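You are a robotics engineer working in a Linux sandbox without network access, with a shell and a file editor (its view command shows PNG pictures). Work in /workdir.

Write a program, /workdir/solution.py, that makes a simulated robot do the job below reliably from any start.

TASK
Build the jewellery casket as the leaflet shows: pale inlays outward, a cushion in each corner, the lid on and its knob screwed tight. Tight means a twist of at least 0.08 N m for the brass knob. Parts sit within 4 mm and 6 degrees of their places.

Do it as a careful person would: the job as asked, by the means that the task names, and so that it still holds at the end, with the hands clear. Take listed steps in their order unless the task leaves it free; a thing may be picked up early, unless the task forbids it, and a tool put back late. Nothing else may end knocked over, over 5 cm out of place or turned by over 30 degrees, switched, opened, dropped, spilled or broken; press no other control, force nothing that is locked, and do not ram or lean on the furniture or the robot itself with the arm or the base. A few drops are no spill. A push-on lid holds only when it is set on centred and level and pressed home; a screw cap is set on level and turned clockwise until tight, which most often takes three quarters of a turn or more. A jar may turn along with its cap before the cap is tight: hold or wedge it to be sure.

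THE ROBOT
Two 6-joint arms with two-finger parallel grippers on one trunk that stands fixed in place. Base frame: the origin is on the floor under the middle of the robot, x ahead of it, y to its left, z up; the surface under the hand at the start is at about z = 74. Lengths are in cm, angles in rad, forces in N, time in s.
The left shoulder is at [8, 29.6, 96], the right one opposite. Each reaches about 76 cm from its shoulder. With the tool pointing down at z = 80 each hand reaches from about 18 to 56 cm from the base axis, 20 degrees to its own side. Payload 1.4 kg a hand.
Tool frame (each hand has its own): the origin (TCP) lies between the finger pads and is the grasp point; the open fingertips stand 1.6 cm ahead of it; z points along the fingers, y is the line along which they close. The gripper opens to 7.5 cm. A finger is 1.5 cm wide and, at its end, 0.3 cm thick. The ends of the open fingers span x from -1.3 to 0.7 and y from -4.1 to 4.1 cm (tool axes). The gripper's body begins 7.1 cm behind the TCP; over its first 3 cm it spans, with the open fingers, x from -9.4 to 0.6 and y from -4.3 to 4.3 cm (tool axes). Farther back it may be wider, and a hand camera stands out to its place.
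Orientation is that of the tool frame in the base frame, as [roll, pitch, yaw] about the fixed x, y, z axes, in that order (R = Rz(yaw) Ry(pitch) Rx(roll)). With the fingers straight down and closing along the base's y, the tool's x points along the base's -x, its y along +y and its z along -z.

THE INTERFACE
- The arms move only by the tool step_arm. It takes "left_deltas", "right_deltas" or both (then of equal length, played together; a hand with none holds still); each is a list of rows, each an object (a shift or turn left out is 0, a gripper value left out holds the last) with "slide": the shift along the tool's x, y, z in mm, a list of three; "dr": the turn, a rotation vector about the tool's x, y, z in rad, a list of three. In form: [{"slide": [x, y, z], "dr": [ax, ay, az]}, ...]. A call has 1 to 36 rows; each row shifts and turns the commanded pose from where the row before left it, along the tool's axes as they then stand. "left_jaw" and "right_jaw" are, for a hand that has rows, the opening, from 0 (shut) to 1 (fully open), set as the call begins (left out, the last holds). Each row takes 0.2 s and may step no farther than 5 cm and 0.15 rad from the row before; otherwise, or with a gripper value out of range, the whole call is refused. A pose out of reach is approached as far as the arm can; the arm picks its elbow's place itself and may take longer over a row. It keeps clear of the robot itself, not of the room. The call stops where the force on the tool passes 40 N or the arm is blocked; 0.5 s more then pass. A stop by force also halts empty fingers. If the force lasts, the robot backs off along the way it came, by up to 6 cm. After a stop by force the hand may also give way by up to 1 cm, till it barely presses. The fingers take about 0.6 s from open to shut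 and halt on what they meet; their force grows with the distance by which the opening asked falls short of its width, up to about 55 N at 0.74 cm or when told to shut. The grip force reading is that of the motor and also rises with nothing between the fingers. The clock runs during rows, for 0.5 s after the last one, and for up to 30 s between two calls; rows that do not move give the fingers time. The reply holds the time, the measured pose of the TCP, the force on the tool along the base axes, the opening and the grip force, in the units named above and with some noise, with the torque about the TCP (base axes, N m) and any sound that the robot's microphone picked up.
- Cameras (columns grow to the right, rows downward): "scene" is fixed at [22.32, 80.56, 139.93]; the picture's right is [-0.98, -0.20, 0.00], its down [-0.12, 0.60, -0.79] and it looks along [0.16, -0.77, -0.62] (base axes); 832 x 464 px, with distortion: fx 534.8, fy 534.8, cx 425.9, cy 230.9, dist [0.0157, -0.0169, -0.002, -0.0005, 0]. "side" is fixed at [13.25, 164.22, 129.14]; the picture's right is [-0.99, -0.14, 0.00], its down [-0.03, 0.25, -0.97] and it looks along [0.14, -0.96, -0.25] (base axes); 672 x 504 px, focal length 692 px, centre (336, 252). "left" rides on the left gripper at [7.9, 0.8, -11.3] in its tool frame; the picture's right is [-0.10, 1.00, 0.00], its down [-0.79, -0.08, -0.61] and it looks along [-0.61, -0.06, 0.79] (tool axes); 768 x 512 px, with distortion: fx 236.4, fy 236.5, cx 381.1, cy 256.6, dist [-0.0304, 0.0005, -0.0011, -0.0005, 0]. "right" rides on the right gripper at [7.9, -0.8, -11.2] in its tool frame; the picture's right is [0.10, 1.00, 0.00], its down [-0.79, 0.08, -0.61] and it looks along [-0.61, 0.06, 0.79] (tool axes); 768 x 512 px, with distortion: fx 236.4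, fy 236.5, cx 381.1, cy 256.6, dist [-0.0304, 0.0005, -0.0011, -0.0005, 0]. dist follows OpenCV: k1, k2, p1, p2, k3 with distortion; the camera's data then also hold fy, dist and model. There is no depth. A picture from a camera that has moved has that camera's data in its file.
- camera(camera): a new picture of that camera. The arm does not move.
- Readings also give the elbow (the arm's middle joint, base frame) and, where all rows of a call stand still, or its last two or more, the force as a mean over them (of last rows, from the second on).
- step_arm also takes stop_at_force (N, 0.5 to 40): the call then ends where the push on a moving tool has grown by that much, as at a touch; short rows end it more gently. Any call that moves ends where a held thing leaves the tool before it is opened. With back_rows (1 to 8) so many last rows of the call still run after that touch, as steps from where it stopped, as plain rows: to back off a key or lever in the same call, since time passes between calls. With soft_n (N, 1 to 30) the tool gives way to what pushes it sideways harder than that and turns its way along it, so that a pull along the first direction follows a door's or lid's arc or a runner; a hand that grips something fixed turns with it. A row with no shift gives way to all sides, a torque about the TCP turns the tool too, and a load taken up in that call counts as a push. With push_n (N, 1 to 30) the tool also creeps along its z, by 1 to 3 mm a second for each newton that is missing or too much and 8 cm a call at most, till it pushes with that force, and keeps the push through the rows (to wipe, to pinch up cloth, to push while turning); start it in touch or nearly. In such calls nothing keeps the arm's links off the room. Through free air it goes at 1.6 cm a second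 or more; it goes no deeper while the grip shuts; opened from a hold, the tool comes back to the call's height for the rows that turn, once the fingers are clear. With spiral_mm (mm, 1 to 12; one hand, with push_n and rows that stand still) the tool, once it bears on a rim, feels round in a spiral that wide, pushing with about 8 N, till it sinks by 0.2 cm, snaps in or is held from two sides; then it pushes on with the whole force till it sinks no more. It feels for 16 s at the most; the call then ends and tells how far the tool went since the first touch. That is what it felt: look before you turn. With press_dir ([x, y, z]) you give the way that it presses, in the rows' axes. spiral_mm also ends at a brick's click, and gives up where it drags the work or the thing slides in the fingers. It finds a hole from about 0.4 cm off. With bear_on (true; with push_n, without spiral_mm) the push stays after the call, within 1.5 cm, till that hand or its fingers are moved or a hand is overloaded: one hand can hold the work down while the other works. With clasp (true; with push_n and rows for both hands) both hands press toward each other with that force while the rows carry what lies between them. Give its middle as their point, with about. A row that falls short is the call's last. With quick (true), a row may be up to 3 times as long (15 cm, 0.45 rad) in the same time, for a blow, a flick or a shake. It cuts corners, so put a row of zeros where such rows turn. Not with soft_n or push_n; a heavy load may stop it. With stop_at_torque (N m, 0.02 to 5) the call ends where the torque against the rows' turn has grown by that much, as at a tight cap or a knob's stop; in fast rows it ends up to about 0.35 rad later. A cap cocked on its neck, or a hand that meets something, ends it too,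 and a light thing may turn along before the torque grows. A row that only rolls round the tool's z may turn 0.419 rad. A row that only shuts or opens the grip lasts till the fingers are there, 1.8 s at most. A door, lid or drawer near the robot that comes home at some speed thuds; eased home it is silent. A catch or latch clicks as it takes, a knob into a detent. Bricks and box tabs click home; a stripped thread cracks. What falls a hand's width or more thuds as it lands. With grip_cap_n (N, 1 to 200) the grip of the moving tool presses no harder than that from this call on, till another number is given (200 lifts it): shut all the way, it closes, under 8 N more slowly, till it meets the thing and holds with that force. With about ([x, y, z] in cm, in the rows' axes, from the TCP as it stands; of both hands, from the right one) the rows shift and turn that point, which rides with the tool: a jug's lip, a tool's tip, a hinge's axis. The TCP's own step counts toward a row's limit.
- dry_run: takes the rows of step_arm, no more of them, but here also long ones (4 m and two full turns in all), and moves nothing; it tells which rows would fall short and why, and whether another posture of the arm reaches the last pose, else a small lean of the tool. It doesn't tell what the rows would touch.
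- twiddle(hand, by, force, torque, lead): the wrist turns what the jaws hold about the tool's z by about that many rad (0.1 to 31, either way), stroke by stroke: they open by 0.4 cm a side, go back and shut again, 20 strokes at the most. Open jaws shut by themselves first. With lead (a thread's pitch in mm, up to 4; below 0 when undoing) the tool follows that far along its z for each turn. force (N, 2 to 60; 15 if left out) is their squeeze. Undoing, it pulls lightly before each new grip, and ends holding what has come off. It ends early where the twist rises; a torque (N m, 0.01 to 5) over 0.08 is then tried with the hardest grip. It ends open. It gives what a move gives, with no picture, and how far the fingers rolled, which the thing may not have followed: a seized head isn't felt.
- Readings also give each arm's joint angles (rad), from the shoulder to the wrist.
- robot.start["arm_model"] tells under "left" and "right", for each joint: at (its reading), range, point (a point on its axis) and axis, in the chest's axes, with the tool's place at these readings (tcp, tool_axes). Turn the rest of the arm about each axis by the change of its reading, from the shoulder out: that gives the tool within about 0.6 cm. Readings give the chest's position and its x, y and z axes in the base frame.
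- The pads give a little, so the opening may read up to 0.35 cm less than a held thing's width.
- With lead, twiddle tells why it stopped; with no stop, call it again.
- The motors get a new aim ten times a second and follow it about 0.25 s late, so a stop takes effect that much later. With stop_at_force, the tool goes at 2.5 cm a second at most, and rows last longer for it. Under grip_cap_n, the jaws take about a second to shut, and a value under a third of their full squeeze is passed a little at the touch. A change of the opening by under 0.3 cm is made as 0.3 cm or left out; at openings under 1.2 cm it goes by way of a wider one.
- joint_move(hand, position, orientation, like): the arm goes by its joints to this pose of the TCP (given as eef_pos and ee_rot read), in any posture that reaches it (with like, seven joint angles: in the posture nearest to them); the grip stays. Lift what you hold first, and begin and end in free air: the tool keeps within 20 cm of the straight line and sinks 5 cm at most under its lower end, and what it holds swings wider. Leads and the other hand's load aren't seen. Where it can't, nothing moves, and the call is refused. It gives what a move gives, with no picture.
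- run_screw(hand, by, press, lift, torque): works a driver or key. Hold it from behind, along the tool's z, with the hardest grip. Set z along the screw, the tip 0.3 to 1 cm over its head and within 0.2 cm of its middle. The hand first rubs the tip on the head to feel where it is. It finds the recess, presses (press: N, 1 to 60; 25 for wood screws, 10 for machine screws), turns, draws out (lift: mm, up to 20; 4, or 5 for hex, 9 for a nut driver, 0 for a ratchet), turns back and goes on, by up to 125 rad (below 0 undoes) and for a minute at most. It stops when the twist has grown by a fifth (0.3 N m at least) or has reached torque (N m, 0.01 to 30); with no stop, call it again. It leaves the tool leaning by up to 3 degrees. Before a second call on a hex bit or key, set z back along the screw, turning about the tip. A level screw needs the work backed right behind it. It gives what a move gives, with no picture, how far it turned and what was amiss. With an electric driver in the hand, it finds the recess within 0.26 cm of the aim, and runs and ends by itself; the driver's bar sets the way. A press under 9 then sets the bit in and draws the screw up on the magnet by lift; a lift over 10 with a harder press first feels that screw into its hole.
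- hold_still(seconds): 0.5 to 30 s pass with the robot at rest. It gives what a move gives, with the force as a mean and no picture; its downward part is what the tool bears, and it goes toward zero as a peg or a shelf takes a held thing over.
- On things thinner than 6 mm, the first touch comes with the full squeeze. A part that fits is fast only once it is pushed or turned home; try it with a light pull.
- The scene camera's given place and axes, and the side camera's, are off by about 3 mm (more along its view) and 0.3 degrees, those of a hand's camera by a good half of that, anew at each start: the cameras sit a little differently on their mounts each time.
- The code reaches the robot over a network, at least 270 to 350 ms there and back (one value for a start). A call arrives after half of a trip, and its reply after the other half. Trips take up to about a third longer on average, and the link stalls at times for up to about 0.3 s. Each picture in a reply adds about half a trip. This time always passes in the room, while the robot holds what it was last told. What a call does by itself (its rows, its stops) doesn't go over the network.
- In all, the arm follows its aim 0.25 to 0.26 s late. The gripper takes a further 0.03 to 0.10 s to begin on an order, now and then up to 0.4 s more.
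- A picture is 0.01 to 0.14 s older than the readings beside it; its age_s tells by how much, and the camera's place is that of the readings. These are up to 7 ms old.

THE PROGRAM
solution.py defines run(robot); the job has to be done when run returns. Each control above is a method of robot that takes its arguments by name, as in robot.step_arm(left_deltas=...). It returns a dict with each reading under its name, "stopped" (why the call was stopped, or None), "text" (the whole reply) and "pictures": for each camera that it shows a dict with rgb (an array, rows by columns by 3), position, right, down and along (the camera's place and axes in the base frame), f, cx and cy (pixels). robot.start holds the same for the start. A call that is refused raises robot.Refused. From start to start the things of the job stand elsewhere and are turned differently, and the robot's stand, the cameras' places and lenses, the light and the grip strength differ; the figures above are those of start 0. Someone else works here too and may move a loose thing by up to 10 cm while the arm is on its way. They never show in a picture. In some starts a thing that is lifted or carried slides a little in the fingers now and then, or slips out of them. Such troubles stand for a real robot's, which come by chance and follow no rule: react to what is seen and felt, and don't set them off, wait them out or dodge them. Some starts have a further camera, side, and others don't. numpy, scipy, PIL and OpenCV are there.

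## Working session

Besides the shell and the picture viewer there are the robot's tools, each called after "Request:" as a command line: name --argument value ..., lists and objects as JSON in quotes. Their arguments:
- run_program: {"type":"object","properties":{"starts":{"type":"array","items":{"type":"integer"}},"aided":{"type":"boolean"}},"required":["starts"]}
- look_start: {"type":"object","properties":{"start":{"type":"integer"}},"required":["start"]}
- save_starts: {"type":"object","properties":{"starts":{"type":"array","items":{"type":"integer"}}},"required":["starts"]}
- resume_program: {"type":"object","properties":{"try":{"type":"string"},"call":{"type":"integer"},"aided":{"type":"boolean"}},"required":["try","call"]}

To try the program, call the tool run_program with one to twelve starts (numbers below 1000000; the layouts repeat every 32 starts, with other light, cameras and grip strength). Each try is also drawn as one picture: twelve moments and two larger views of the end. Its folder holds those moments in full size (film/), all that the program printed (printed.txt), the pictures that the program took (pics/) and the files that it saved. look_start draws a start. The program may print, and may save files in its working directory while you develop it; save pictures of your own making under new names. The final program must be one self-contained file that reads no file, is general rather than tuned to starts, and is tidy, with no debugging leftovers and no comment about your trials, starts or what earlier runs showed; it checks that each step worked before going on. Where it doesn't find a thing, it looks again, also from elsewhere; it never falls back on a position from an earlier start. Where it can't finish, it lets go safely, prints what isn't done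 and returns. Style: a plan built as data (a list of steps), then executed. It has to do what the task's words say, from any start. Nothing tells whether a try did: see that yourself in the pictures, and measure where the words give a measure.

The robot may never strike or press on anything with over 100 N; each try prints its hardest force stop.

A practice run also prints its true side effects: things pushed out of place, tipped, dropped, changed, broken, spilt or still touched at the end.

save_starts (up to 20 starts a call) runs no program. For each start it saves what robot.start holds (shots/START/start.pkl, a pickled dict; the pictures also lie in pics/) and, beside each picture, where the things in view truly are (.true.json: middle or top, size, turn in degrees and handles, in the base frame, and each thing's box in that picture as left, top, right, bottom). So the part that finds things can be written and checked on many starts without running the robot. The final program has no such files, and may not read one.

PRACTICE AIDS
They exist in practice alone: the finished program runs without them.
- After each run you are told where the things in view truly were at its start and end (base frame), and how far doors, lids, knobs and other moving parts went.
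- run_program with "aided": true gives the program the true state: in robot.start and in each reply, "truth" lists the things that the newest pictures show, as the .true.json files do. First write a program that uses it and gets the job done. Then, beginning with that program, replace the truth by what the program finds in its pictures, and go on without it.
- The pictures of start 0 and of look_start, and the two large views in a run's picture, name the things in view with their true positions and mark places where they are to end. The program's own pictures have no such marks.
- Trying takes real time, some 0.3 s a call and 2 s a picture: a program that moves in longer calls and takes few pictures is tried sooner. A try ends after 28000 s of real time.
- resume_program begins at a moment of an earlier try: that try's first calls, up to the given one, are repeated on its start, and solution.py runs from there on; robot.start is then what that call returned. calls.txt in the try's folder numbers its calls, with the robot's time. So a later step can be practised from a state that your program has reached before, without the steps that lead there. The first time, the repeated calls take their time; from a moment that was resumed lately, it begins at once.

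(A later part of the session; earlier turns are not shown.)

```bash
cd /workdir; cat > truth.py <<'E'
import json,glob
def things(s):
    out=[]
    for f in sorted(glob.glob(f'/workdir/shots/{s}/pics/*.true.json')):
        for t in json.load(open(f))['things']:
            if not any(o['name']==t['name'] and o.get('centre')==t.get('centre') for o in out): out.append(t)
    return out
E
python3 -c "
from truth import *
import pickle
names=set()
for s in range(32):
    T=things(s)
    d=pickle.load(open(f'shots/{s}/start.pkl','rb'))
    print('==',s,d['left_eef_pos'],d['right_eef_pos'],d['chest position'],list(d['pictures']))
    for n in ['corner post','red velvet cushion','casket lid','long divider']:
        print('  ',n[-7:],' | '.join('%.1f %.1f %.1f y%d t%d'%(*t['centre'],t['yaw'],t['tilt']) for t in T if t['name']==n))
    for t in T: names.add((t['name'],tuple(t['size']),tuple(t)))
for n in names: print(n)
"
```

```text
== 0 [31.63, 24.16, 102.2] [26.38, -6.93, 96.73] [0.0, 0.01, 96.0] ['scene', 'right', 'left', 'side']
   er post 40.5 25.8 78.2 y7 t0 | 26.6 26.7 78.2 y-94 t0 | 22.3 26.8 77.1 y-10 t0 | 23.7 -16.6 77.1 y-48 t0
   cushion 37.4 -18.9 76.5 y177 t0 | 28.7 -28.7 76.0 y53 t18 | 25.0 -7.8 76.5 y69 t0 | 23.4 8.8 76.2 y131 t23
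   ket lid 48.7 -15.0 77.5 y-90 t0
   divider 36.2 34.5 76.8 y-90 t0
== 1 [28.96, 41.61, 96.63] [30.54, -25.02, 101.34] [-0.01, -0.0, 96.02] ['scene', 'right', 'left', 'side']
   er post 36.8 -2.2 78.2 y-112 t0 | 43.9 2.9 78.2 y85 t0 | 33.8 5.3 77.1 y161 t0 | 36.7 -35.6 78.2 y-97 t0
   cushion 46.2 -36.5 76.5 y-164 t0 | 32.5 -12.9 76.0 y152 t16 | 43.3 -44.8 76.5 y92 t0 | 36.7 -42.2 76.5 y-38 t0
   ket lid 58.7 -35.0 77.5 y-90 t0
   divider 46.2 14.5 76.8 y-90 t0
== 2 [32.4, 22.29, 96.6] [26.61, -6.53, 96.77] [0.0, -0.01, 96.01] ['scene', 'right', 'left', 'side']
   er post 61.2 18.0 78.2 y27 t0 | 47.8 18.2 78.2 y136 t0 | 55.6 17.3 78.2 y13 t0 | 37.1 17.4 78.2 y-128 t0
   cushion 28.7 12.4 76.3 y50 t27 | 38.4 -22.3 76.5 y-179 t0 | 28.3 -30.4 76.1 y-177 t24 | 27.6 5.2 76.0 y-112 t17
   ket lid 53.7 -20.0 77.5 y-90 t0
   divider 41.2 29.5 76.8 y-90 t0
== 3 [28.27, 18.15, 101.82] [26.65, -6.28, 96.67] [-0.01, 0.02, 96.0] ['scene', 'right', 'left', 'side']
   er post 26.8 10.6 77.1 y128 t0 | 27.0 1.5 77.1 y-111 t0 | 31.1 -7.4 78.2 y57 t0 | 36.1 14.5 78.2 y32 t0
   cushion 34.5 -38.0 76.2 y-117 t25 | 42.6 -24.7 76.5 y-143 t0 | 27.2 -21.2 75.9 y161 t15 | 30.9 -30.6 76.5 y178 t0
   ket lid 53.7 -25.0 77.5 y-90 t0
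   divider 41.2 24.5 76.8 y-90 t0
== 4 [25.64, 47.17, 96.4] [29.96, -14.67, 96.81] [0.0, 0.02, 96.01] ['scene', 'right', 'left', 'side']
   er post 66.7 18.1 78.2 y-38 t0 | 37.6 31.8 77.1 y-123 t0 | 47.8 10.4 78.2 y32 t0 | 51.7 -20.7 78.2 y-145 t0
   cushion 43.0 -19.7 76.5 y-53 t0 | 47.4 -26.6 76.5 y-180 t0 | 51.3 -9.3 76.5 y73 t0 | 40.0 -29.2 76.5 y106 t0
   ket lid 63.7 -20.0 77.5 y-90 t0
   divider 51.2 29.5 76.8 y-90 t0
== 5 [28.33, 42.75, 96.71] [34.18, -25.3, 96.74] [0.0, -0.0, 96.0] ['scene', 'right', 'left', 'side']
   er post 40.8 -8.5 78.2 y-39 t0 | 38.6 4.4 77.1 y-24 t0 | 61.4 10.1 78.2 y-158 t0 | 38.7 -27.1 77.1 y149 t0
   cushion 40.9 -42.9 76.2 y149 t25 | 50.1 -26.3 76.5 y-117 t0 | 49.2 -34.6 76.5 y-59 t0 | 47.9 -43.7 76.0 y-2 t19
   ket lid 63.7 -30.0 77.5 y-90 t0
   divider 51.2 19.5 76.8 y-90 t0
== 6 [26.64, 45.97, 101.05] [29.4, -15.62, 96.73] [0.01, -0.01, 96.01] ['scene', 'right', 'left', 'side']
   er post 57.1 16.4 77.1 y-2 t0 | 59.6 -8.9 75.3 y171 t84 | 51.0 -13.7 78.2 y0 t0 | 35.9 -12.9 78.2 y80 t0
   cushion 23.6 -9.4 76.2 y-170 t27 | 30.7 -33.6 76.5 y143 t0 | 22.3 0.8 75.9 y-25 t16 | 22.3 -18.0 75.9 y-127 t15
   ket lid 48.7 -25.0 77.5 y-90 t0
   divider 36.2 24.5 76.8 y-90 t0
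== 7 [34.37, 19.52, 96.72] [31.91, -8.67, 96.86] [-0.01, 0.0, 95.98] ['scene', 'right', 'left', 'side']
   er post 34.2 2.6 76.0 y-112 t90 | 22.5 -3.4 77.1 y103 t0 | 26.5 10.6 78.2 y89 t0 | 52.2 -2.9 78.2 y36 t0
   cushion 32.2 -12.0 76.5 y-7 t0 | 28.6 -28.9 76.0 y36 t17 | 24.9 -9.6 76.5 y-178 t0 | 36.3 -19.2 76.5 y-4 t0
   ket lid 48.7 -15.0 77.5 y-90 t0
   divider 36.2 34.5 76.8 y-90 t0
== 8 [27.6, 44.84, 100.59] [29.74, -14.73, 102.65] [-0.01, -0.01, 96.0] ['scene', 'right', 'left', 'side']
   er post 39.7 2.8 78.2 y-115 t0 | 26.8 15.9 77.1 y99 t0 | 36.4 -22.7 78.2 y-34 t0 | 28.8 11.0 77.1 y8 t0
   cushion 29.9 -11.7 76.5 y-10 t0 | 41.2 -39.7 76.5 y-3 t0 | 28.1 -24.0 76.1 y3 t22 | 30.8 -39.9 76.5 y95 t0
   ket lid 53.7 -30.0 77.5 y-90 t0
   divider 41.2 19.5 76.8 y-90 t0
== 9 [31.51, 11.52, 96.84] [28.17, -18.01, 100.83] [-0.0, -0.01, 96.01] ['scene', 'right', 'left', 'side']
   er post 59.3 9.4 76.1 y-179 t56 | 55.4 1.2 78.2 y-24 t0 | 27.2 27.7 78.2 y-162 t0 | 39.4 -24.3 78.2 y31 t0
   cushion 22.5 -13.2 76.0 y9 t17 | 27.1 -21.7 76.5 y-178 t0 | 27.6 -30.4 76.5 y-23 t0 | 31.2 -41.5 76.5 y-113 t0
   ket lid 48.7 -30.0 77.5 y-90 t0
   divider 36.2 19.5 76.8 y-90 t0
== 10 [28.01, 43.28, 96.48] [29.6, -15.37, 96.73] [-0.03, 0.02, 96.0] ['scene', 'right', 'left', 'side']
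   er post 41.5 3.0 78.2 y-18 t0 | 41.9 -1.4 78.2 y109 t0 | 46.0 6.3 78.2 y58 t0 | 37.3 8.9 77.1 y19 t0
   cushion 50.5 -36.5 76.5 y-30 t0 | 51.6 -46.5 76.5 y-58 t0 | 42.0 -49.1 76.0 y36 t16 | 38.3 -39.7 76.1 y-130 t21
   ket lid 63.7 -35.0 77.5 y-90 t0
   divider 51.2 14.5 76.8 y-90 t0
== 11 [26.89, 45.42, 101.17] [29.67, -15.11, 96.75] [-0.01, -0.0, 96.02] ['scene', 'right', 'left', 'side']
   er post 55.7 32.9 78.2 y67 t0 | 62.1 -12.4 78.2 y172 t0 | 45.1 -7.8 78.2 y-41 t0 | 40.2 -32.8 78.2 y73 t0
   cushion 34.7 -5.0 76.5 y88 t0 | 47.8 -39.3 75.9 y-75 t15 | 37.1 -27.1 76.5 y-69 t0 | 41.1 -38.9 76.0 y-171 t17
   ket lid 58.7 -25.0 77.5 y-90 t0
   divider 46.2 24.5 76.8 y-90 t0
== 12 [26.63, 6.8, 96.89] [32.87, -21.58, 96.73] [-0.01, -0.0, 96.0] ['scene', 'right', 'left', 'side']
   er post 26.7 -3.9 77.1 y30 t0 | 26.1 2.3 77.1 y82 t0 | 38.7 -15.2 78.2 y-117 t0 | 27.9 -26.2 77.1 y-168 t0
   cushion 42.4 -41.4 76.5 y177 t0 | 35.7 -41.6 76.5 y-70 t0 | 28.2 -18.4 76.1 y1 t23 | 28.0 -35.9 76.1 y125 t19
   ket lid 53.7 -30.0 77.5 y-90 t0
   divider 41.2 19.5 76.8 y-90 t0
== 13 [29.35, 40.71, 96.56] [31.94, -23.06, 96.73] [-0.01, -0.0, 96.0] ['scene', 'right', 'left', 'side']
   er post 32.5 -3.3 77.1 y22 t0 | 64.1 -23.1 78.2 y38 t0 | 31.8 -11.9 77.1 y116 t0 | 35.6 -14.8 78.2 y95 t0
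   cushion 33.7 -23.7 76.3 y-96 t31 | 34.7 -45.6 76.5 y-97 t0 | 45.8 -43.6 76.5 y-118 t0 | 37.4 -34.6 76.5 y97 t0
   ket lid 58.7 -35.0 77.5 y-90 t0
   divider 46.2 14.5 76.8 y-90 t0
== 14 [36.37, 24.23, 96.83] [31.47, -10.29, 96.86] [-0.01, -0.0, 96.01] ['scene', 'right', 'left', 'side']
   er post 44.3 20.6 78.2 y-76 t0 | 47.8 21.6 78.2 y-11 t0 | 28.8 25.3 77.1 y175 t0 | 30.4 16.1 78.2 y98 t0
   cushion 32.2 -16.2 76.5 y-122 t0 | 41.0 -29.0 76.5 y-170 t0 | 28.7 -5.7 76.3 y-13 t31 | 28.7 -25.5 76.2 y-1 t32
   ket lid 53.7 -20.0 77.5 y-90 t0
   divider 41.2 29.5 76.8 y-90 t0
== 15 [28.82, 41.55, 96.42] [33.53, -20.7, 98.86] [0.01, 0.0, 96.01] ['scene', 'right', 'left', 'side']
   er post 27.1 -23.1 77.1 y62 t0 | 31.0 29.2 78.2 y-6 t0 | 37.6 3.0 78.2 y-90 t0 | 60.7 -9.2 78.2 y117 t0
   cushion 28.7 1.4 76.3 y105 t29 | 37.3 -38.7 76.5 y-35 t0 | 28.5 -15.2 76.2 y-110 t25 | 30.4 -28.9 76.5 y-54 t0
   ket lid 53.7 -30.0 77.5 y-90 t0
   divider 41.2 19.5 76.8 y-90 t0
== 16 [31.05, 12.03, 96.77] [30.38, -13.32, 96.85] [-0.02, -0.01, 96.01] ['scene', 'right', 'left', 'side']
   er post 35.1 -15.8 78.2 y-10 t0 | 61.0 7.2 78.2 y-156 t0 | 26.2 -25.0 77.1 y157 t0 | 29.7 4.8 78.2 y75 t0
   cushion 42.6 -26.5 76.5 y100 t0 | 27.2 -11.2 75.9 y-82 t16 | 28.1 -3.2 76.1 y106 t21 | 33.0 -33.5 76.5 y2 t0
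   ket lid 53.7 -25.0 77.5 y-90 t0
   divider 41.2 24.5 76.8 y-90 t0
== 17 [28.19, 43.82, 101.64] [28.52, -17.17, 101.41] [-0.0, 0.0, 96.02] ['scene', 'right', 'left', 'side']
   er post 26.3 -22.3 77.1 y-54 t0 | 46.8 7.8 78.2 y-166 t0 | 30.0 7.2 78.2 y-119 t0 | 27.0 3.3 77.1 y-58 t0
   cushion 39.9 -32.9 76.5 y26 t0 | 40.6 -19.1 76.5 y-132 t0 | 30.3 -12.9 76.5 y-91 t0 | 32.9 -44.1 76.0 y143 t16
   ket lid 53.7 -30.0 77.5 y-90 t0
   divider 41.2 19.5 76.8 y-90 t0
== 18 [29.11, 41.26, 96.5] [31.73, -23.4, 99.97] [0.01, -0.0, 95.99] ['scene', 'right', 'left', 'side']
   er post 37.4 -31.7 77.1 y-155 t0 | 38.7 3.5 77.1 y-103 t0 | 37.3 -10.9 77.1 y-57 t0 | 46.4 6.3 78.2 y-150 t0
   cushion 44.8 -38.0 76.5 y-22 t0 | 51.9 -43.1 76.5 y171 t0 | 42.9 -27.5 76.5 y14 t0 | 37.5 -46.8 75.9 y-5 t17
   ket lid 63.7 -35.0 77.5 y-90 t0
   divider 51.2 14.5 76.8 y-90 t0
== 19 [29.54, 41.25, 96.42] [31.03, -24.36, 101.64] [-0.01, -0.0, 96.02] ['scene', 'right', 'left', 'side']
   er post 44.8 -5.5 78.2 y70 t0 | 38.3 22.8 78.2 y-175 t0 | 31.7 -9.6 77.1 y57 t0 | 66.0 -16.4 78.2 y-172 t0
   cushion 43.1 -30.5 76.5 y149 t0 | 32.3 -45.5 75.9 y-88 t16 | 35.0 -33.1 76.5 y41 t0 | 43.2 -46.0 76.5 y45 t0
   ket lid 58.7 -35.0 77.5 y-90 t0
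   divider 46.2 14.5 76.8 y-90 t0
== 20 [27.94, 43.92, 99.07] [28.8, -16.77, 101.18] [-0.0, -0.01, 95.97] ['scene', 'right', 'left', 'side']
   er post 70.9 18.6 74.9 y-21 t90 | 33.5 -16.9 77.1 y123 t0 | 43.8 -0.5 78.2 y-165 t0 | 45.4 4.1 78.2 y-66 t0
   cushion 40.5 -23.4 76.5 y143 t0 | 42.1 -46.1 76.5 y-128 t0 | 33.7 -7.7 76.3 y-80 t29 | 41.9 -30.6 76.5 y-85 t0
   ket lid 58.7 -35.0 77.5 y-90 t0
   divider 46.2 14.5 76.8 y-90 t0
== 21 [26.43, 45.91, 96.49] [29.73, -15.12, 100.95] [-0.01, 0.02, 96.0] ['scene', 'right', 'left', 'side']
   er post 64.9 12.1 74.9 y-104 t90 | 26.5 -17.6 77.1 y-105 t0 | 36.6 -9.6 78.2 y21 t0 | 28.4 -12.7 77.1 y123 t0
   cushion 38.2 5.2 76.5 y-179 t0 | 40.2 -28.6 76.5 y2 t0 | 28.1 9.0 76.1 y-31 t20 | 32.9 -37.9 76.2 y-86 t28
   ket lid 53.7 -25.0 77.5 y-90 t0
   divider 41.2 24.5 76.8 y-90 t0
== 22 [33.55, 21.05, 96.78] [26.84, -4.36, 96.81] [-0.01, 0.01, 96.01] ['scene', 'right', 'left', 'side']
   er post 22.0 19.7 77.1 y-117 t0 | 33.5 14.0 78.2 y134 t0 | 32.1 18.2 78.2 y85 t0 | 33.1 -5.7 78.2 y154 t0
   cushion 38.3 -28.8 76.0 y-34 t17 | 34.3 -11.7 76.5 y-85 t0 | 26.3 -2.8 76.5 y121 t0 | 24.6 -17.1 76.5 y47 t0
   ket lid 48.7 -15.0 77.5 y-90 t0
   divider 36.2 34.5 76.8 y-90 t0
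== 23 [33.81, 20.64, 96.79] [31.36, -11.37, 96.75] [0.01, 0.0, 96.0] ['scene', 'right', 'left', 'side']
   er post 51.2 19.8 78.2 y178 t0 | 32.3 -13.5 77.1 y-35 t0 | 32.7 8.6 77.1 y54 t0 | 46.5 -33.5 77.1 y2 t0
   cushion 47.3 -25.4 76.5 y-17 t0 | 43.6 -2.7 76.5 y11 t0 | 44.8 -8.8 76.5 y-89 t0 | 36.6 -31.4 76.5 y81 t0
   ket lid 58.7 -20.0 77.5 y-90 t0
   divider 46.2 29.5 76.8 y-90 t0
== 24 [32.45, 23.04, 96.68] [30.6, -30.05, 96.28] [-0.01, 0.01, 96.0] ['scene', 'right', 'left', 'side']
   er post 24.7 -0.4 78.2 y-163 t0 | 18.0 -0.1 77.1 y-57 t0 | 25.9 -12.9 78.2 y175 t0 | 28.8 24.4 78.2 y-178 t0
   cushion 21.0 -26.3 76.5 y148 t0 | 28.9 -29.4 75.4 y-115 t0 | 19.6 5.0 76.5 y91 t0 | 18.5 -6.3 76.2 y-155 t25
   ket lid 43.7 -15.0 77.5 y-90 t0
   divider 31.2 34.5 76.8 y-90 t0
== 25 [22.84, 50.03, 96.58] [28.67, -41.94, 96.4] [-0.01, 0.0, 96.0] ['scene', 'right', 'left', 'side']
   er post 44.7 37.2 78.2 y-179 t0 | 50.8 -14.7 78.2 y39 t0 | 68.6 -7.5 78.2 y75 t0 | 38.7 14.6 77.1 y19 t0
   cushion 37.3 -8.5 75.9 y102 t16 | 52.1 -24.5 76.5 y-94 t0 | 38.1 2.9 76.1 y108 t21 | 50.9 -31.1 76.5 y-43 t0
   ket lid 63.7 -20.0 77.5 y-90 t0
   divider 51.2 29.5 76.8 y-90 t0
== 26 [31.79, 10.58, 96.85] [31.23, -10.99, 96.83] [0.0, 0.01, 96.0] ['scene', 'right', 'left', 'side']
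   er post 25.6 6.7 78.2 y39 t0 | 24.5 16.6 78.2 y-55 t0 | 39.3 20.0 78.2 y176 t0 | 40.6 -33.1 77.1 y-20 t0
   cushion 36.3 -16.0 76.5 y-90 t0 | 36.3 -24.5 76.5 y-90 t0 | 27.5 -33.0 76.2 y119 t24 | 29.5 -17.9 76.5 y-149 t0
   ket lid 48.7 -20.0 77.5 y-90 t0
   divider 36.2 29.5 76.8 y-90 t0
== 27 [25.08, 48.08, 102.76] [26.5, -6.26, 96.82] [0.01, -0.01, 96.0] ['scene', 'right', 'left', 'side']
   er post 56.3 15.0 78.2 y17 t0 | 53.4 23.5 78.2 y150 t0 | 23.8 8.0 77.1 y18 t0 | 47.6 -28.7 74.9 y-86 t90
   cushion 37.5 -7.4 76.5 y-117 t0 | 30.7 -25.7 76.5 y112 t0 | 36.7 -17.9 76.5 y139 t0 | 26.1 -2.0 76.5 y18 t0
   ket lid 48.7 -15.0 77.5 y-90 t0
   divider 36.2 34.5 76.8 y-90 t0
== 28 [25.23, 10.01, 102.49] [30.7, -12.65, 96.78] [0.01, 0.0, 96.01] ['scene', 'right', 'left', 'side']
   er post 32.0 2.8 77.1 y153 t0 | 35.4 12.6 78.2 y145 t0 | 34.8 22.8 78.2 y49 t0 | 48.7 -33.4 77.1 y-109 t0
   cushion 46.3 -11.6 76.5 y170 t0 | 45.6 -20.5 76.5 y-38 t0 | 36.5 -15.6 76.5 y-180 t0 | 38.7 -8.9 76.5 y137 t0
   ket lid 58.7 -20.0 77.5 y-90 t0
   divider 46.2 29.5 76.8 y-90 t0
== 29 [26.24, 46.21, 100.91] [30.06, -14.03, 96.74] [-0.0, -0.01, 95.98] ['scene', 'right', 'left', 'side']
   er post 46.3 -18.8 78.2 y-1 t0 | 61.7 18.2 78.2 y74 t0 | 45.3 17.0 78.2 y-161 t0 | 32.2 -17.6 77.1 y34 t0
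   cushion 33.8 7.6 76.3 y103 t30 | 39.9 -7.9 76.5 y110 t0 | 37.6 -18.8 76.5 y29 t0 | 42.5 -33.1 76.1 y-95 t25
   ket lid 58.7 -20.0 77.5 y-90 t0
   divider 46.2 29.5 76.8 y-90 t0
== 30 [24.17, 48.84, 102.6] [31.73, -10.27, 96.83] [-0.0, -0.0, 96.03] ['scene', 'right', 'left', 'side']
   er post 46.0 21.7 78.2 y-56 t0 | 34.3 19.3 78.2 y-69 t0 | 56.1 17.1 78.2 y-172 t0 | 41.0 -8.0 78.2 y-163 t0
   cushion 31.2 -17.4 76.5 y46 t0 | 42.1 -17.8 76.5 y150 t0 | 27.3 5.8 75.4 y-176 t0 | 40.1 -33.3 76.1 y115 t21
   ket lid 53.7 -20.0 77.5 y-90 t0
   divider 41.2 29.5 76.8 y-90 t0
== 31 [25.72, 46.58, 96.68] [31.28, -11.81, 99.68] [-0.0, -0.0, 96.0] ['scene', 'right', 'left', 'side']
   er post 60.5 -9.7 78.2 y83 t0 | 37.8 -7.7 78.2 y-168 t0 | 52.2 -12.8 78.2 y72 t0 | 26.3 9.6 77.1 y173 t0
   cushion 28.1 -0.3 76.1 y29 t21 | 42.6 -15.0 76.5 y174 t0 | 40.8 -38.4 76.1 y-7 t22 | 47.0 -38.6 76.0 y-4 t20
   ket lid 53.7 -25.0 77.5 y-90 t0
   divider 41.2 24.5 76.8 y-90 t0
('cross divider', (11.0, 0.4, 3.4), ('name', 'centre', 'size', 'yaw', 'tilt', 'foot_top_z', 'box'))
('red velvet cushion', (4.3, 4.3, 2.8), ('name', 'centre', 'size', 'yaw', 'tilt', 'foot_top_z'))
('long side panel', (14.9, 0.7, 5.0), ('name', 'centre', 'size', 'yaw', 'tilt', 'foot_top_z', 'box'))
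('long divider', (15.8, 0.4, 3.4), ('name', 'centre', 'size', 'yaw', 'tilt', 'foot_top_z'))
('long divider', (15.8, 0.4, 3.4), ('name', 'centre', 'size', 'yaw', 'tilt', 'foot_top_z', 'box'))
('casket lid', (18.4, 13.6, 2.0), ('name', 'centre', 'size', 'yaw', 'tilt', 'foot_top_z', 'box'))
('red velvet cushion', (4.3, 4.3, 2.8), ('name', 'centre', 'size', 'yaw', 'tilt', 'foot_top_z', 'box'))
('corner post', (1.8, 1.8, 6.2), ('name', 'centre', 'size', 'yaw', 'tilt', 'foot_top_z'))
('short end panel', (10.1, 0.7, 5.0), ('name', 'centre', 'size', 'yaw', 'tilt', 'foot_top_z'))
('long side panel', (14.9, 0.7, 5.0), ('name', 'centre', 'size', 'yaw', 'tilt', 'foot_top_z'))
('corner post', (1.8, 1.8, 6.2), ('name', 'centre', 'size', 'yaw', 'tilt', 'foot_top_z', 'box'))
('short end panel', (10.1, 0.7, 5.0), ('name', 'centre', 'size', 'yaw', 'tilt', 'foot_top_z', 'box'))
('cross divider', (11.0, 0.4, 3.4), ('name', 'centre', 'size', 'yaw', 'tilt', 'foot_top_z'))
```

```bash
cd /workdir; cat > rect.py <<'E'
import numpy as np, cv2, pickle
def proj(c,P):
    P=np.asarray(P,float); d=P-np.array(c['position'])
    z=d@np.array(c['along']); x=d@np.array(c['right'])/z; y=d@np.array(c['down'])/z
    if 'dist' in c:
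        k1,k2,p1,p2,k3=c['dist']; r2=x*x+y*y; f=1+k1*r2+k2*r2*r2+k3*r2**3
        x,y=x*f+2*p1*x*y+p2*(r2+2*x*x), y*f+p1*(r2+2*y*y)+2*p2*x*y
    return np.stack([c['f']*x+c['cx'],c.get('fy',c['f'])*y+c['cy']],-1)
def ortho(c,x0,x1,y0,y1,z,s=10,rgb=None):
    xs=np.arange(x1,x0,-1/s); ys=np.arange(y1,y0,-1/s)
    X,Y=np.meshgrid(xs,ys,indexing='ij')
    uv=proj(c,np.stack([X,Y,np.full_like(X,z)],-1)).astype(np.float32)
    return cv2.remap(c['rgb'] if rgb is None else rgb,uv[...,0],uv[...,1],cv2.INTER_CUBIC)
def load(s): return pickle.load(open(f'/workdir/shots/{s}/start.pkl','rb'))
E
python3 -c "
from rect import *
from truth import *
ims=[]
for s in range(32):
    L=[t for t in things(s) if t['name']=='casket lid'][0]['centre']
    d=load(s); ims.append(ortho(d['pictures']['scene'],L[0]-33,L[0]+17,L[1]-20,L[1]+65,75.1,5)[...,::-1])
for k in range(2):
    cv2.imwrite(f'v/o{k}.png',np.vstack([np.hstack(ims[k*16+r*4:k*16+r*4+4]) for r in range(4)]))
"
```

```text
(no output)
```

View /workdir/v/o0.png

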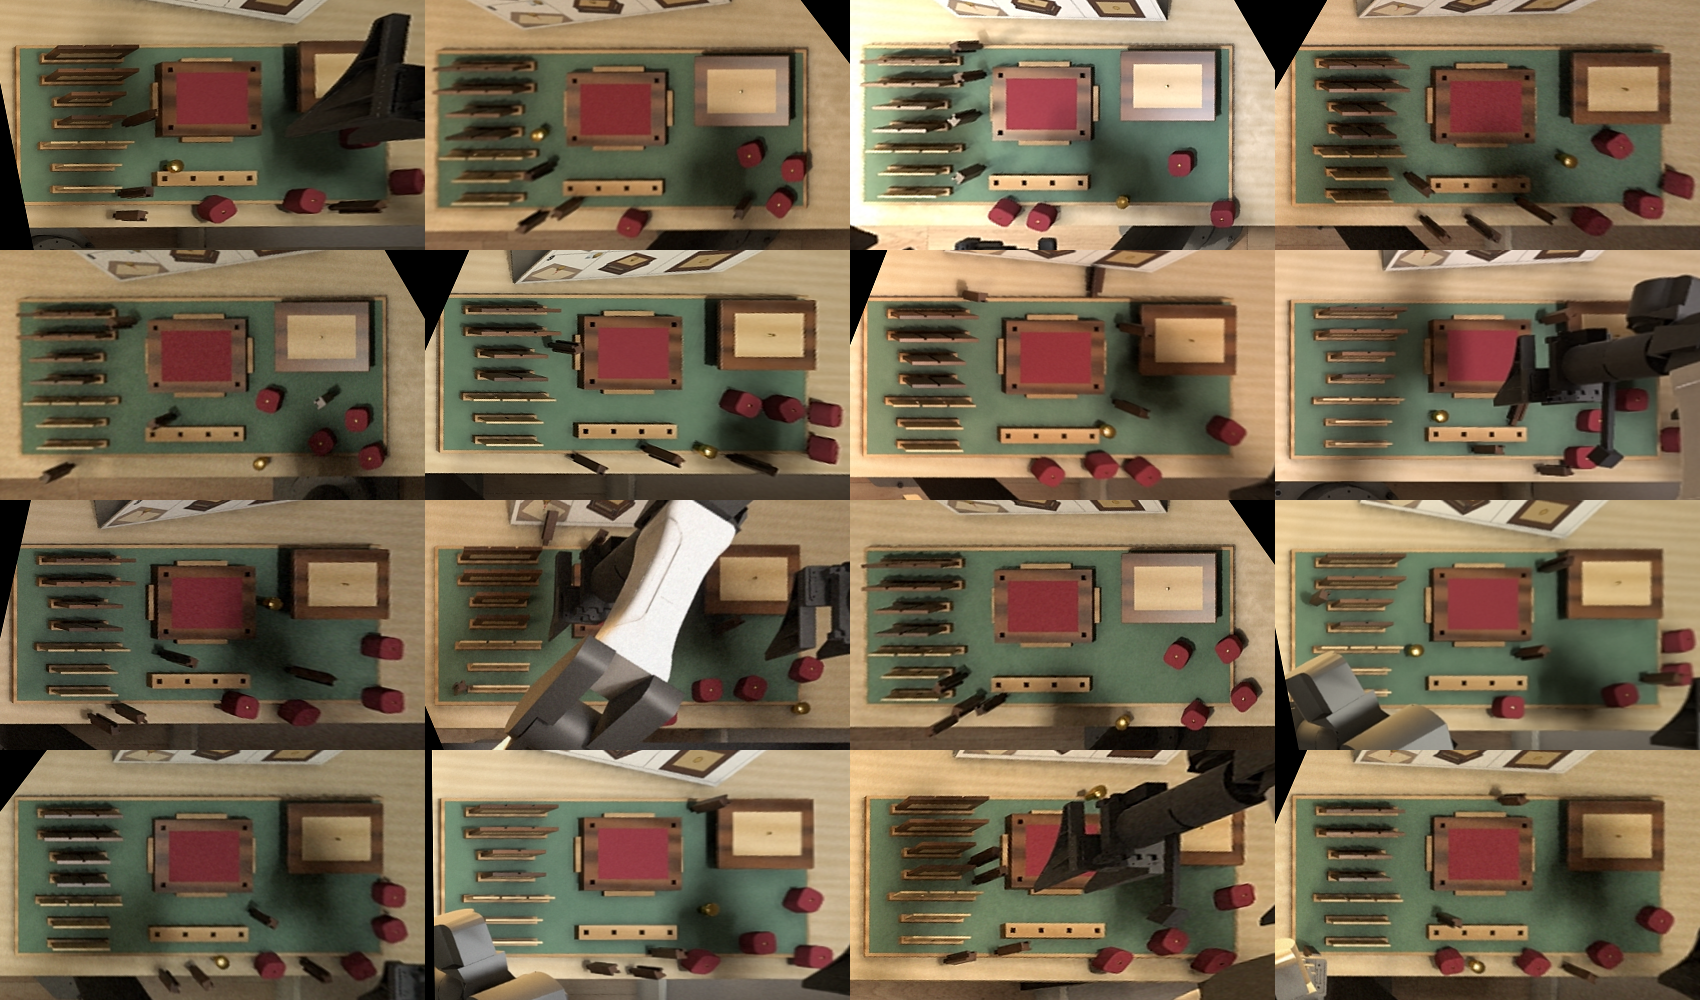

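View /workdir/v/o1.png

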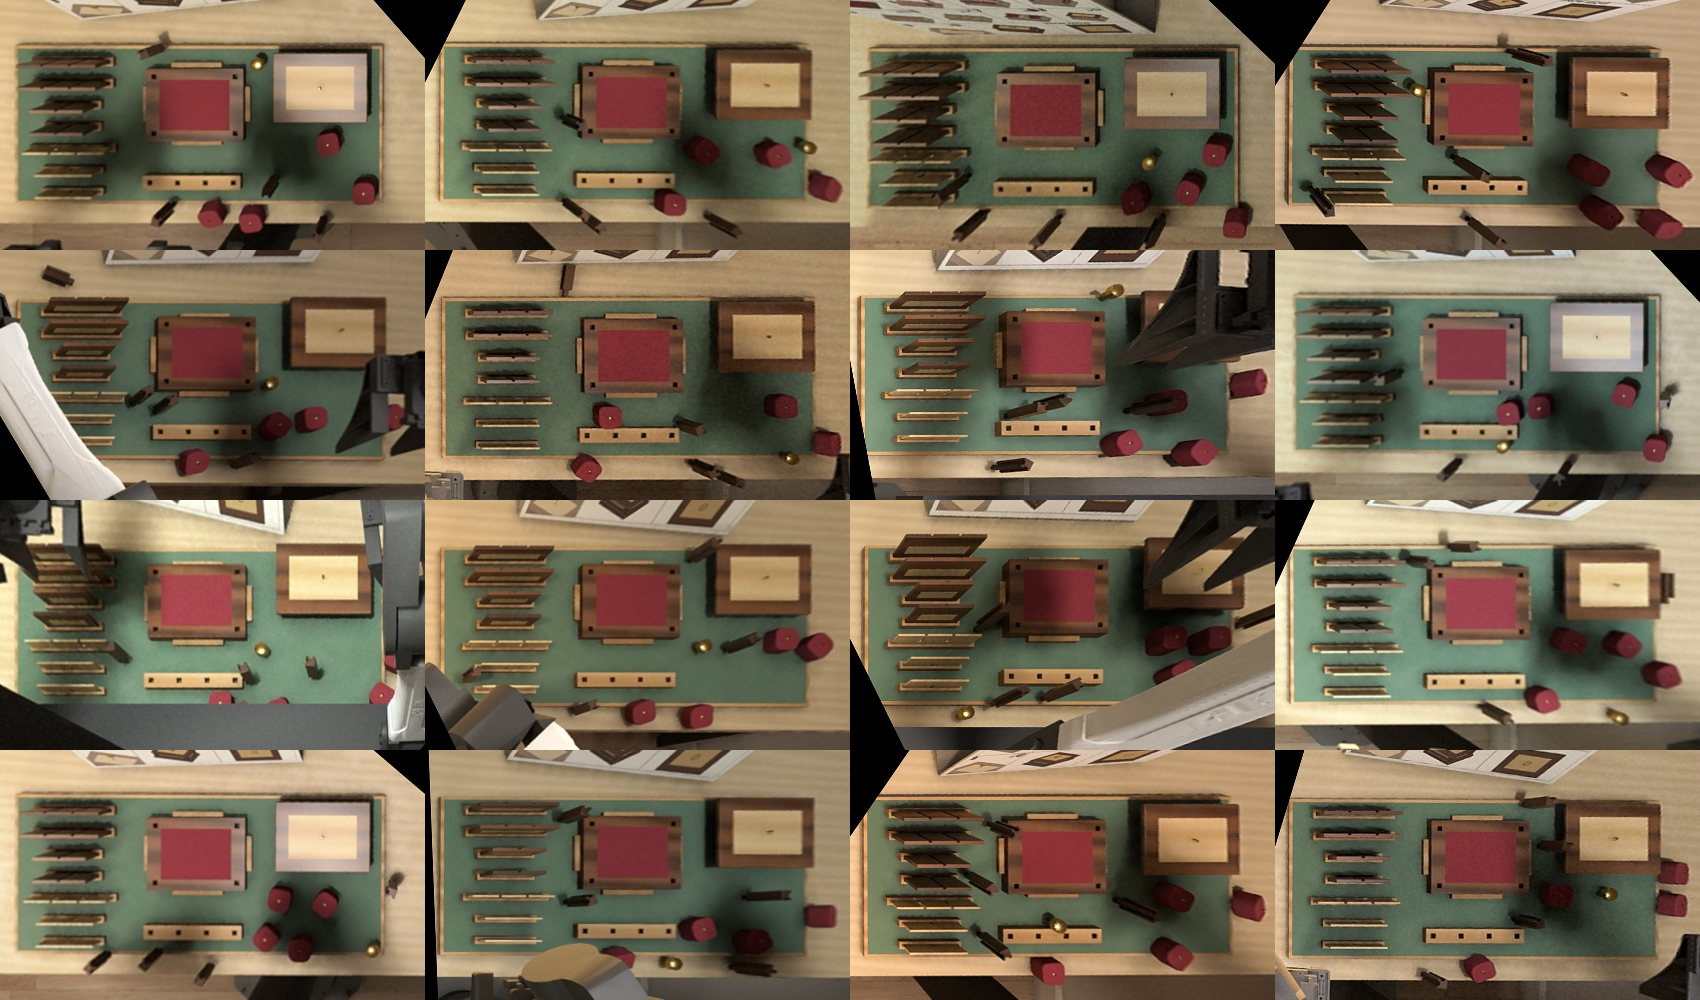

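```bash
cd /workdir; cat > solution.py <<'E'
import numpy as np, os, sys, time, pickle
from scipy.spatial.transform import Rotation as Rot
def pose(r,h): return np.array(r[h+'_eef_pos']), Rot.from_euler('xyz',r[h+'_ee_rot']).as_matrix()
def rows_to(p0,R0,p1,R1,step=2.5,astep=0.12):
    rv=Rot.from_matrix(R0.T@R1).as_rotvec()
    n=int(max(1,np.ceil(np.linalg.norm(p1-p0)/step),np.ceil(np.linalg.norm(rv)/astep)))
    out=[];R=R0
    for i in range(n):
        out.append({'slide':(R.T@(p1-p0)/n*10).tolist(),'dr':(rv/n).tolist()})
        R=R@Rot.from_rotvec(rv/n).as_matrix()
    return out
D=np.diag([-1.,1,-1])
def ori(yaw=0,pitch=0,roll=0):
    return Rot.from_euler('ZYX',[yaw,-pitch,roll],degrees=True).as_matrix()@D
def run(robot):
    print(os.getcwd(),os.listdir('.'),os.path.exists('/workdir/truth.py'),os.cpu_count())
    r=robot.start
    cmd={h:pose(r,h) for h in('left','right')}
    def go(h,p,R,**k):
        t=time.time()
        rows=rows_to(*cmd[h],np.array(p,float),R)
        r=robot.step_arm(**{h+'_deltas':rows},**k)
        cmd[h]=(np.array(p,float),R)
        pm,Rm=pose(r,h)
        print(h,p,'err',(pm-p).round(2),np.degrees(Rot.from_matrix(Rm@R.T).as_rotvec()).round(1),r['stopped'],r[h+'_contact_force'],r['time_s'],list(r['pictures']),round(time.time()-t,1))
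        return r
    def pic(c):
        t=time.time(); r=robot.camera(camera=c); print('  pic',list(r.keys()),round(time.time()-t,1)); return r
    r=go('right',[28,-35,98],ori()); print(r['text'])
    r=go('left',[42,10,92],ori()); r=pic('left'); print(r['text'])
    r=go('left',[44,10,84],ori()); pic('left')
    r=go('left',[44,10,84],ori())
    r=go('left',[44.1,10,84],ori())
    r=go('left',[44.2,10,84],ori())
    r=go('left',[44.3,10,84],ori())
    r=go('left',[44.4,10,84],ori())
    r=go('left',[44.3,10,84],ori())
    r=go('left',[44.2,10,84],ori())
    r=go('left',[44.1,10,84],ori())
    r=go('left',[44.0,10,84],ori())
    r=go('left',[44.0,10,84.2],ori())
    r=go('left',[44.0,10,84.4],ori())
    r=go('left',[44.0,10,84.6],ori())
    r=go('left',[44.0,10.2,84.6],ori())
    r=go('left',[44.0,10.4,84.6],ori())
    r=go('left',[44.0,10.6,84.6],ori())
    r=go('left',[48,10,92],ori(0,45)); pic('left')
    r=go('left',[52,8,100],ori(0,40)); pic('left')
    r=go('left',[45,34,88],ori()); pic('left')
    r=go('left',[45,32,86],ori(90)); pic('left'); pic('scene'); pic('side')
    r=go('left',[28,27,86],ori(0)); pic('left')
    r=go('right',[48,-15,84],ori(0)); pic('right')
    p0,R0=cmd['left']
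    r=robot.dry_run(left_deltas=rows_to(p0,R0,np.array([62,30,80.]),ori(90),step=2)); print(r)
E
```

```text
(no output)
```

Request:
run_program --starts '[0]'

```text
start 0: the program ran to its end; ended at 48 s after 35 calls; force stops 0; side effects: none; picture: runs/003_start0/film.png
truly, at the start (base frame, cm): corner post middle [40.5, 25.8, 78.2], turned 7.0 degrees; corner post middle [26.6, 26.7, 78.2], turned -94.0 degrees; corner post middle [22.3, 26.8, 77.1], turned -10.0 degrees; corner post middle [23.7, -16.6, 77.1], turned -48.0 degrees; long side panel middle [53.4, 34.5, 77.6], turned -90.0 degrees; long side panel middle [49.1, 34.5, 77.6], turned -90.0 degrees; short end panel middle [44.8, 34.5, 77.6], turned -90.0 degrees; short end panel middle [40.5, 34.5, 77.6], turned -90.0 degrees; long divider middle [36.2, 34.5, 76.8], turned -90.0 degrees; cross divider middle [31.9, 34.5, 76.8], turned -90.0 degrees; cross divider middle [27.6, 34.5, 76.8], turned -90.0 degrees; red velvet cushion middle [37.4, -18.9, 76.5], turned 177.0 degrees; red velvet cushion middle [28.7, -28.7, 76.0], turned 53.0 degrees; red velvet cushion middle [25.0, -7.8, 76.5], turned 69.0 degrees; red velvet cushion middle [23.4, 8.8, 76.2], turned 131.0 degrees; casket lid middle [48.7, -15.0, 77.5], turned -90.0 degrees
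truly, at the end (base frame, cm): corner post middle [40.5, 25.8, 78.2], turned 7.0 degrees; corner post middle [26.6, 26.7, 78.2], turned -94.0 degrees; corner post middle [22.3, 26.8, 77.1], turned -10.0 degrees; corner post middle [23.7, -16.6, 77.1], turned -48.0 degrees; long side panel middle [53.4, 34.5, 77.6], turned -90.0 degrees; long side panel middle [49.1, 34.5, 77.6], turned -90.0 degrees; short end panel middle [44.8, 34.5, 77.6], turned -90.0 degrees; short end panel middle [40.5, 34.5, 77.6], turned -90.0 degrees; long divider middle [36.2, 34.5, 76.8], turned -90.0 degrees; cross divider middle [31.9, 34.5, 76.8], turned -90.0 degrees; cross divider middle [27.6, 34.5, 76.8], turned -90.0 degrees; red velvet cushion middle [37.4, -18.9, 76.5], turned 177.0 degrees; red velvet cushion middle [28.7, -28.7, 76.0], turned 53.0 degrees; red velvet cushion middle [25.0, -7.8, 76.5], turned 69.0 degrees; red velvet cushion middle [23.4, 8.8, 76.2], turned 131.0 degrees; casket lid middle [48.7, -15.0, 77.5], turned -90.0 degrees
 [] 0.6
left [44.3, 10, 84] err [-0.22 -0.18  0.66] [ 0.4 -0.5 -0.2] None [-5.7, 1.0, 0.3] 14.9 [] 0.6
left [44.2, 10, 84] err [-0.12 -0.18  0.66] [ 0.4 -0.5 -0.2] None [-3.5, 1.0, 0.8] 16.0 [] 0.6
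left [44.1, 10, 84] err [-0.01 -0.17  0.66] [ 0.4 -0.5 -0.2] None [1.2, -1.0, 1.2] 17.0 [] 0.6
left [44.0, 10, 84] err [ 0.09 -0.16  0.65] [ 0.4 -0.5 -0.2] None [3.1, -2.5, 2.2] 18.1 [] 0.8
left [44.0, 10, 84.2] err [ 0.07 -0.16  0.44] [ 0.4 -0.5 -0.2] None [1.9, -1.3, 0.8] 19.2 [] 0.6
left [44.0, 10, 84.4] err [ 0.06 -0.15  0.24] [ 0.4 -0.5 -0.2] None [0.6, -0.8, 1.2] 20.3 [] 0.6
left [44.0, 10, 84.6] err [ 0.05 -0.14  0.05] [ 0.4 -0.4 -0.2] None [-0.8, 0.4, 0.0] 21.3 [] 0.6
left [44.0, 10.2, 84.6] err [ 0.08 -0.32  0.05] [ 0.4 -0.5 -0.2] None [4.1, -2.6, 1.0] 22.4 [] 0.7
left [44.0, 10.4, 84.6] err [ 0.12 -0.39  0.04] [ 0.4 -0.4  0. ] None [5.6, -3.5, 0.9] 23.5 [] 0.9
left [44.0, 10.6, 84.6] err [-0.03 -0.32 -0.14] [0.6 0.  0.2] None [5.9, -4.5, 0.7] 24.7 [] 0.7
left [48, 10, 92] err [-0.6  -0.01 -1.13] [-0.2  3.5 -0. ] None [7.5, -3.6, 1.2] 27.0 [] 1.3
  pic ['stopped', 'text', 'taken', 'pictures'] 0.7
left [52, 8, 100] err [ 0.45 -0.65  1.17] [-1.3 -3.4  0.1] None [-7.2, 3.7, -3.4] 29.2 [] 1.0
  pic ['stopped', 'text', 'taken', 'pictures'] 0.9
left [45, 34, 88] err [-0.08 -0.08  0.13] [ 0.9 -1.   1.4] None [-10.2, -2.0, -2.2] 33.0 [] 2.2
  pic ['stopped', 'text', 'taken', 'pictures'] 0.8
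left [45, 32, 86] err [-0.47 -0.16 -0.76] [ 0.3  1.9 -2.8] None [9.3, 0.6, -1.2] 37.1 [] 2.4
  pic ['stopped', 'text', 'taken', 'pictures'] 1.0
  pic ['stopped', 'text', 'taken', 'pictures'] 0.8
  pic ['stopped', 'text', 'taken', 'pictures'] 0.8
left [28, 27, 86] err [-0.08  0.15 -0.07] [0.6 1.4 2.3] None [5.5, 0.9, 1.2] 42.4 [] 2.3
  pic ['stopped', 'text', 'taken', 'pictures'] 0.7
right [48, -15, 84] err [ 0.19 -0.36  0.4 ] [-0.  -1.3  0.7] None [-13.2, -4.7, -1.4] 46.5 [] 2.0
  pic ['stopped', 'text', 'taken', 'pictures'] 0.9
{'stopped': None, 'text': "left hand would fall short: row 17, 18 (row 17: the arm can't take that pose from this posture; short by 2.1 cm and 0.087 rad; no clear posture reaches the last pose from here; it does with the tool turned by [0.0, -0.262, 0.0] rad about the base axes)", 'left hand would fall short': "row 17, 18 (row 17: the arm can't take that pose from this posture; short by 2.1 cm and 0.087 rad; no clear posture reaches the last pose from here; it does with the tool turned by [0.0, -0.262, 0.0] rad about the base axes)", 'pictures': {}}
```

```bash
cd /workdir; ls runs/003_start0 runs/003_start0/pics; head -40 runs/003_start0/printed.txt; head -5 runs/003_start0/calls.txt; cat runs/003_start0/pics/*left.json | head -c 1500
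```

```text
runs/003_start0:
calls.txt
film
film.png
pics
printed.txt
solution.py

runs/003_start0/pics:
000_left.json
000_left.png
000_right.json
000_right.png
000_scene.json
000_scene.png
000_side.json
000_side.png
004_left.json
004_left.png
006_left.json
006_left.png
026_left.json
026_left.png
029_left.json
029_left.png
031_left.json
031_left.png
034_left.json
034_left.png
035_scene.json
035_scene.png
036_side.json
036_side.png
038_left.json
038_left.png
041_right.json
041_right.png
/workdir/runs/003_start0 ['.link', 'solution.py', 'printed.txt', 'pics'] True 2
right [28, -35, 98] err [-0.25  0.03 -0.27] [-1.   0.1 -1.6] None [-3.2, 2.0, -2.5] 3.2 [] 2.1
time_s: 3.2
left_eef_pos: [31.64, 24.18, 102.2]
left_ee_rot: [3.128, 0.005, 3.135]
left_contact_force: [-0.2, -1.0, -0.4]
left_torque: [0.03, 0.01, -0.01]
left_finger_gap: 7.49
left_finger_force: 0.0
left_joint angles: [0.201, 0.14, 0.0, 1.508, 1.492, 1.585, 0.192]
left_elbow: [11.49, 28.93, 122.09]
right_eef_pos: [27.75, -34.97, 97.73]
right_ee_rot: [-3.124, -0.002, 3.113]
right_contact_force: [-3.2, 2.0, -2.5]
right_torque: [-0.08, -0.04, -0.1]
right_finger_gap: 7.49
right_finger_force: 0.0
right_joint angles: [-0.182, -0.023, 0.0, 1.859, 1.304, 1.588, -0.154]
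right_elbow: [7.4, -30.19, 122.42]
right joints allow a turn about the tool's z of: [2.443, -1.92]
chest position: [0.0, 0.01, 96.0]
chest axes: [[1.0, 0.0, 0.0], [0.0, 1.0, 0.0], [0.0, 0.0, 1.0]]
left [42, 10, 92] err [-0.3   0.71  0.32] [ 0.7  0.2 -0.8] None [-9.5, 4.6, -2.8] 5.8 [] 1.5
  pic ['stopped', 'text', 'taken', 'pictures'] 0.9
taken
left [44, 10, 84] err [-0.06 -0.18  1.26] [ 0.3 -0.6 -0.3] None [1.4, -0.7, 1.6] 8.0 [] 1.1
  pic ['stopped', 'text', 'taken', 'pictures'] 0.7
left [44, 10, 84] err [ 0.18 -0.29  1.2 ] [ 0.1 -1.2 -0.3] None [0.2, -0.6, 3.8] 9.6 [] 0.7
left [44.1, 10, 84] err [ 0.08 -0.28  1.18] [ 0.1 -1.2 -0.2] None [-0.5, -0.1, 2.4] 10.7 [] 0.6
left [44.2, 10, 84] err [-0.02 -0.27  1.17] [ 0.1 -1.1 -0.2] None [-2.9, 0.0, 1.7] 11.7 [] 0.6
left [44.3, 10, 84] err [-0.2  -0.23  0.85] [ 0.3 -0.7 -0.2] None [-8.0, 3.1, 0.1] 12.8 [] 0.8
left [44.4, 10, 84] err [-0.33 -0.19  0.68] [ 0.4 -0.5 -0.2] None [-10.5, 4.5, -1.0] 13.8 [] 0.6
left [44.3, 10, 84] err [-0.22 -0.18  0.66] [ 0.4 -0.5 -0.2] None [-5.7, 1.0, 0.3] 14.9 [] 0.6
left [44.2, 10, 84] err [-0.12 -0.18  0.66] [ 0.4 -0.5 -0.2] None [-3.5, 1.0, 0.8] 16.0 [] 0.6
left [44.1, 10, 84] err [-0.01 -0.17  0.66] [ 0.4 -0.5 -0.2] None [1.2, -1.0, 1.2] 17.0 [] 0.6
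left [44.0, 10, 84] err [ 0.09 -0.16  0.65] [ 0.4 -0.5 -0.2] None [3.1, -2.5, 2.2] 18.1 [] 0.8
left [44.0, 10, 84.2] err [ 0.07 -0.16  0.44] [ 0.4 -0.5 -0.2] None [1.9, -1.3, 0.8] 19.2 [] 0.6
left [44.0, 10, 84.4] err [ 0.06 -0.15  0.24] [ 0.4 -0.5 -0.2] None [0.6, -0.8, 1.2] 20.3 [] 0.6
left [44.0, 10, 84.6] err [ 0.05 -0.14  0.05] [ 0.4 -0.4 -0.2] None [-0.8, 0.4, 0.0] 21.3 [] 0.6
left [44.0, 10.2, 84.6] err [ 0.08 -0.32  0.05] [ 0.4 -0.5 -0.2] None [4.1, -2.6, 1.0] 22.4 [] 0.7
1 3.2 s step_arm
2 5.8 s step_arm
3 6.2 s camera
4 8.0 s step_arm
5 8.4 s camera
{"position": [23.66, 24.74, 113.35], "right": [0.1072, 0.9941, 0.0144], "down": [0.783, -0.0933, 0.615], "along": [0.6127, -0.0546, -0.7884], "f": 236.4, "cx": 381.1, "cy": 256.6, "fy": 236.5, "dist": [-0.0304, 0.0005, -0.0011, -0.0005, 0], "model": "radial", "age_s": 0.028}{"position": [33.89, 11.23, 103.53], "right": [0.1084, 0.994, 0.011], "down": [0.7851, -0.0925, 0.6124], "along": [0.6097, -0.0577, -0.7905], "f": 236.4, "cx": 381.1, "cy": 256.6, "fy": 236.5, "dist": [-0.0304, 0.0005, -0.0011, -0.0005, 0], "model": "radial", "age_s": 0.018}{"position": [36.03, 10.39, 96.2], "right": [0.1035, 0.9946, 0.0038], "down": [0.7734, -0.0829, 0.6286], "along": [0.6255, -0.062, -0.7778], "f": 236.4, "cx": 381.1, "cy": 256.6, "fy": 236.5, "dist": [-0.0304, 0.0005, -0.0011, -0.0005, 0], "model": "radial", "age_s": 0.046}{"position": [34.5, 10.55, 93.94], "right": [0.0695, 0.9957, 0.0619], "down": [0.1555, -0.0721, 0.9852], "along": [0.9854, -0.0589, -0.1599], "f": 236.4, "cx": 381.1, "cy": 256.6, "fy": 236.5, "dist": [-0.0304, 0.0005, -0.0011, -0.0005, 0], "model": "radial", "age_s": 0.016}{"position": [38.44, 8.42, 103.8], "right": [0.0735, 0.9955, 0.0596], "down": [0.183, -0.0722, 0.9804], "along": [0.9803, -0.0612, -0.1875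], "f": 236.4, "cx": 381.1, "cy": 256.6, "fy": 236.5, "dist": [-0.0304, 0.0005, -0.0011, -0.0005, 0], "model": "radial", "age_s": 0.046}{"position": [36.78, 34.35, 99.25], "right": [0.0837, 0.9963, 0.0161], "down": [0.7811, -0.0756, 0.6198], "along": [0.6187, -0.
```

```bash
cd /workdir; python3 -c "
import cv2,numpy as np
P='runs/003_start0/pics/'
ims=[cv2.imread(P+n+'.png') for n in ['004_left','006_left','026_left','029_left','031_left','034_left','038_left','041_right']]
cv2.imwrite('v/a.png',np.vstack([np.hstack(ims[r*2:r*2+2]) for r in range(4)]))
"
```

```text
(no output)
```

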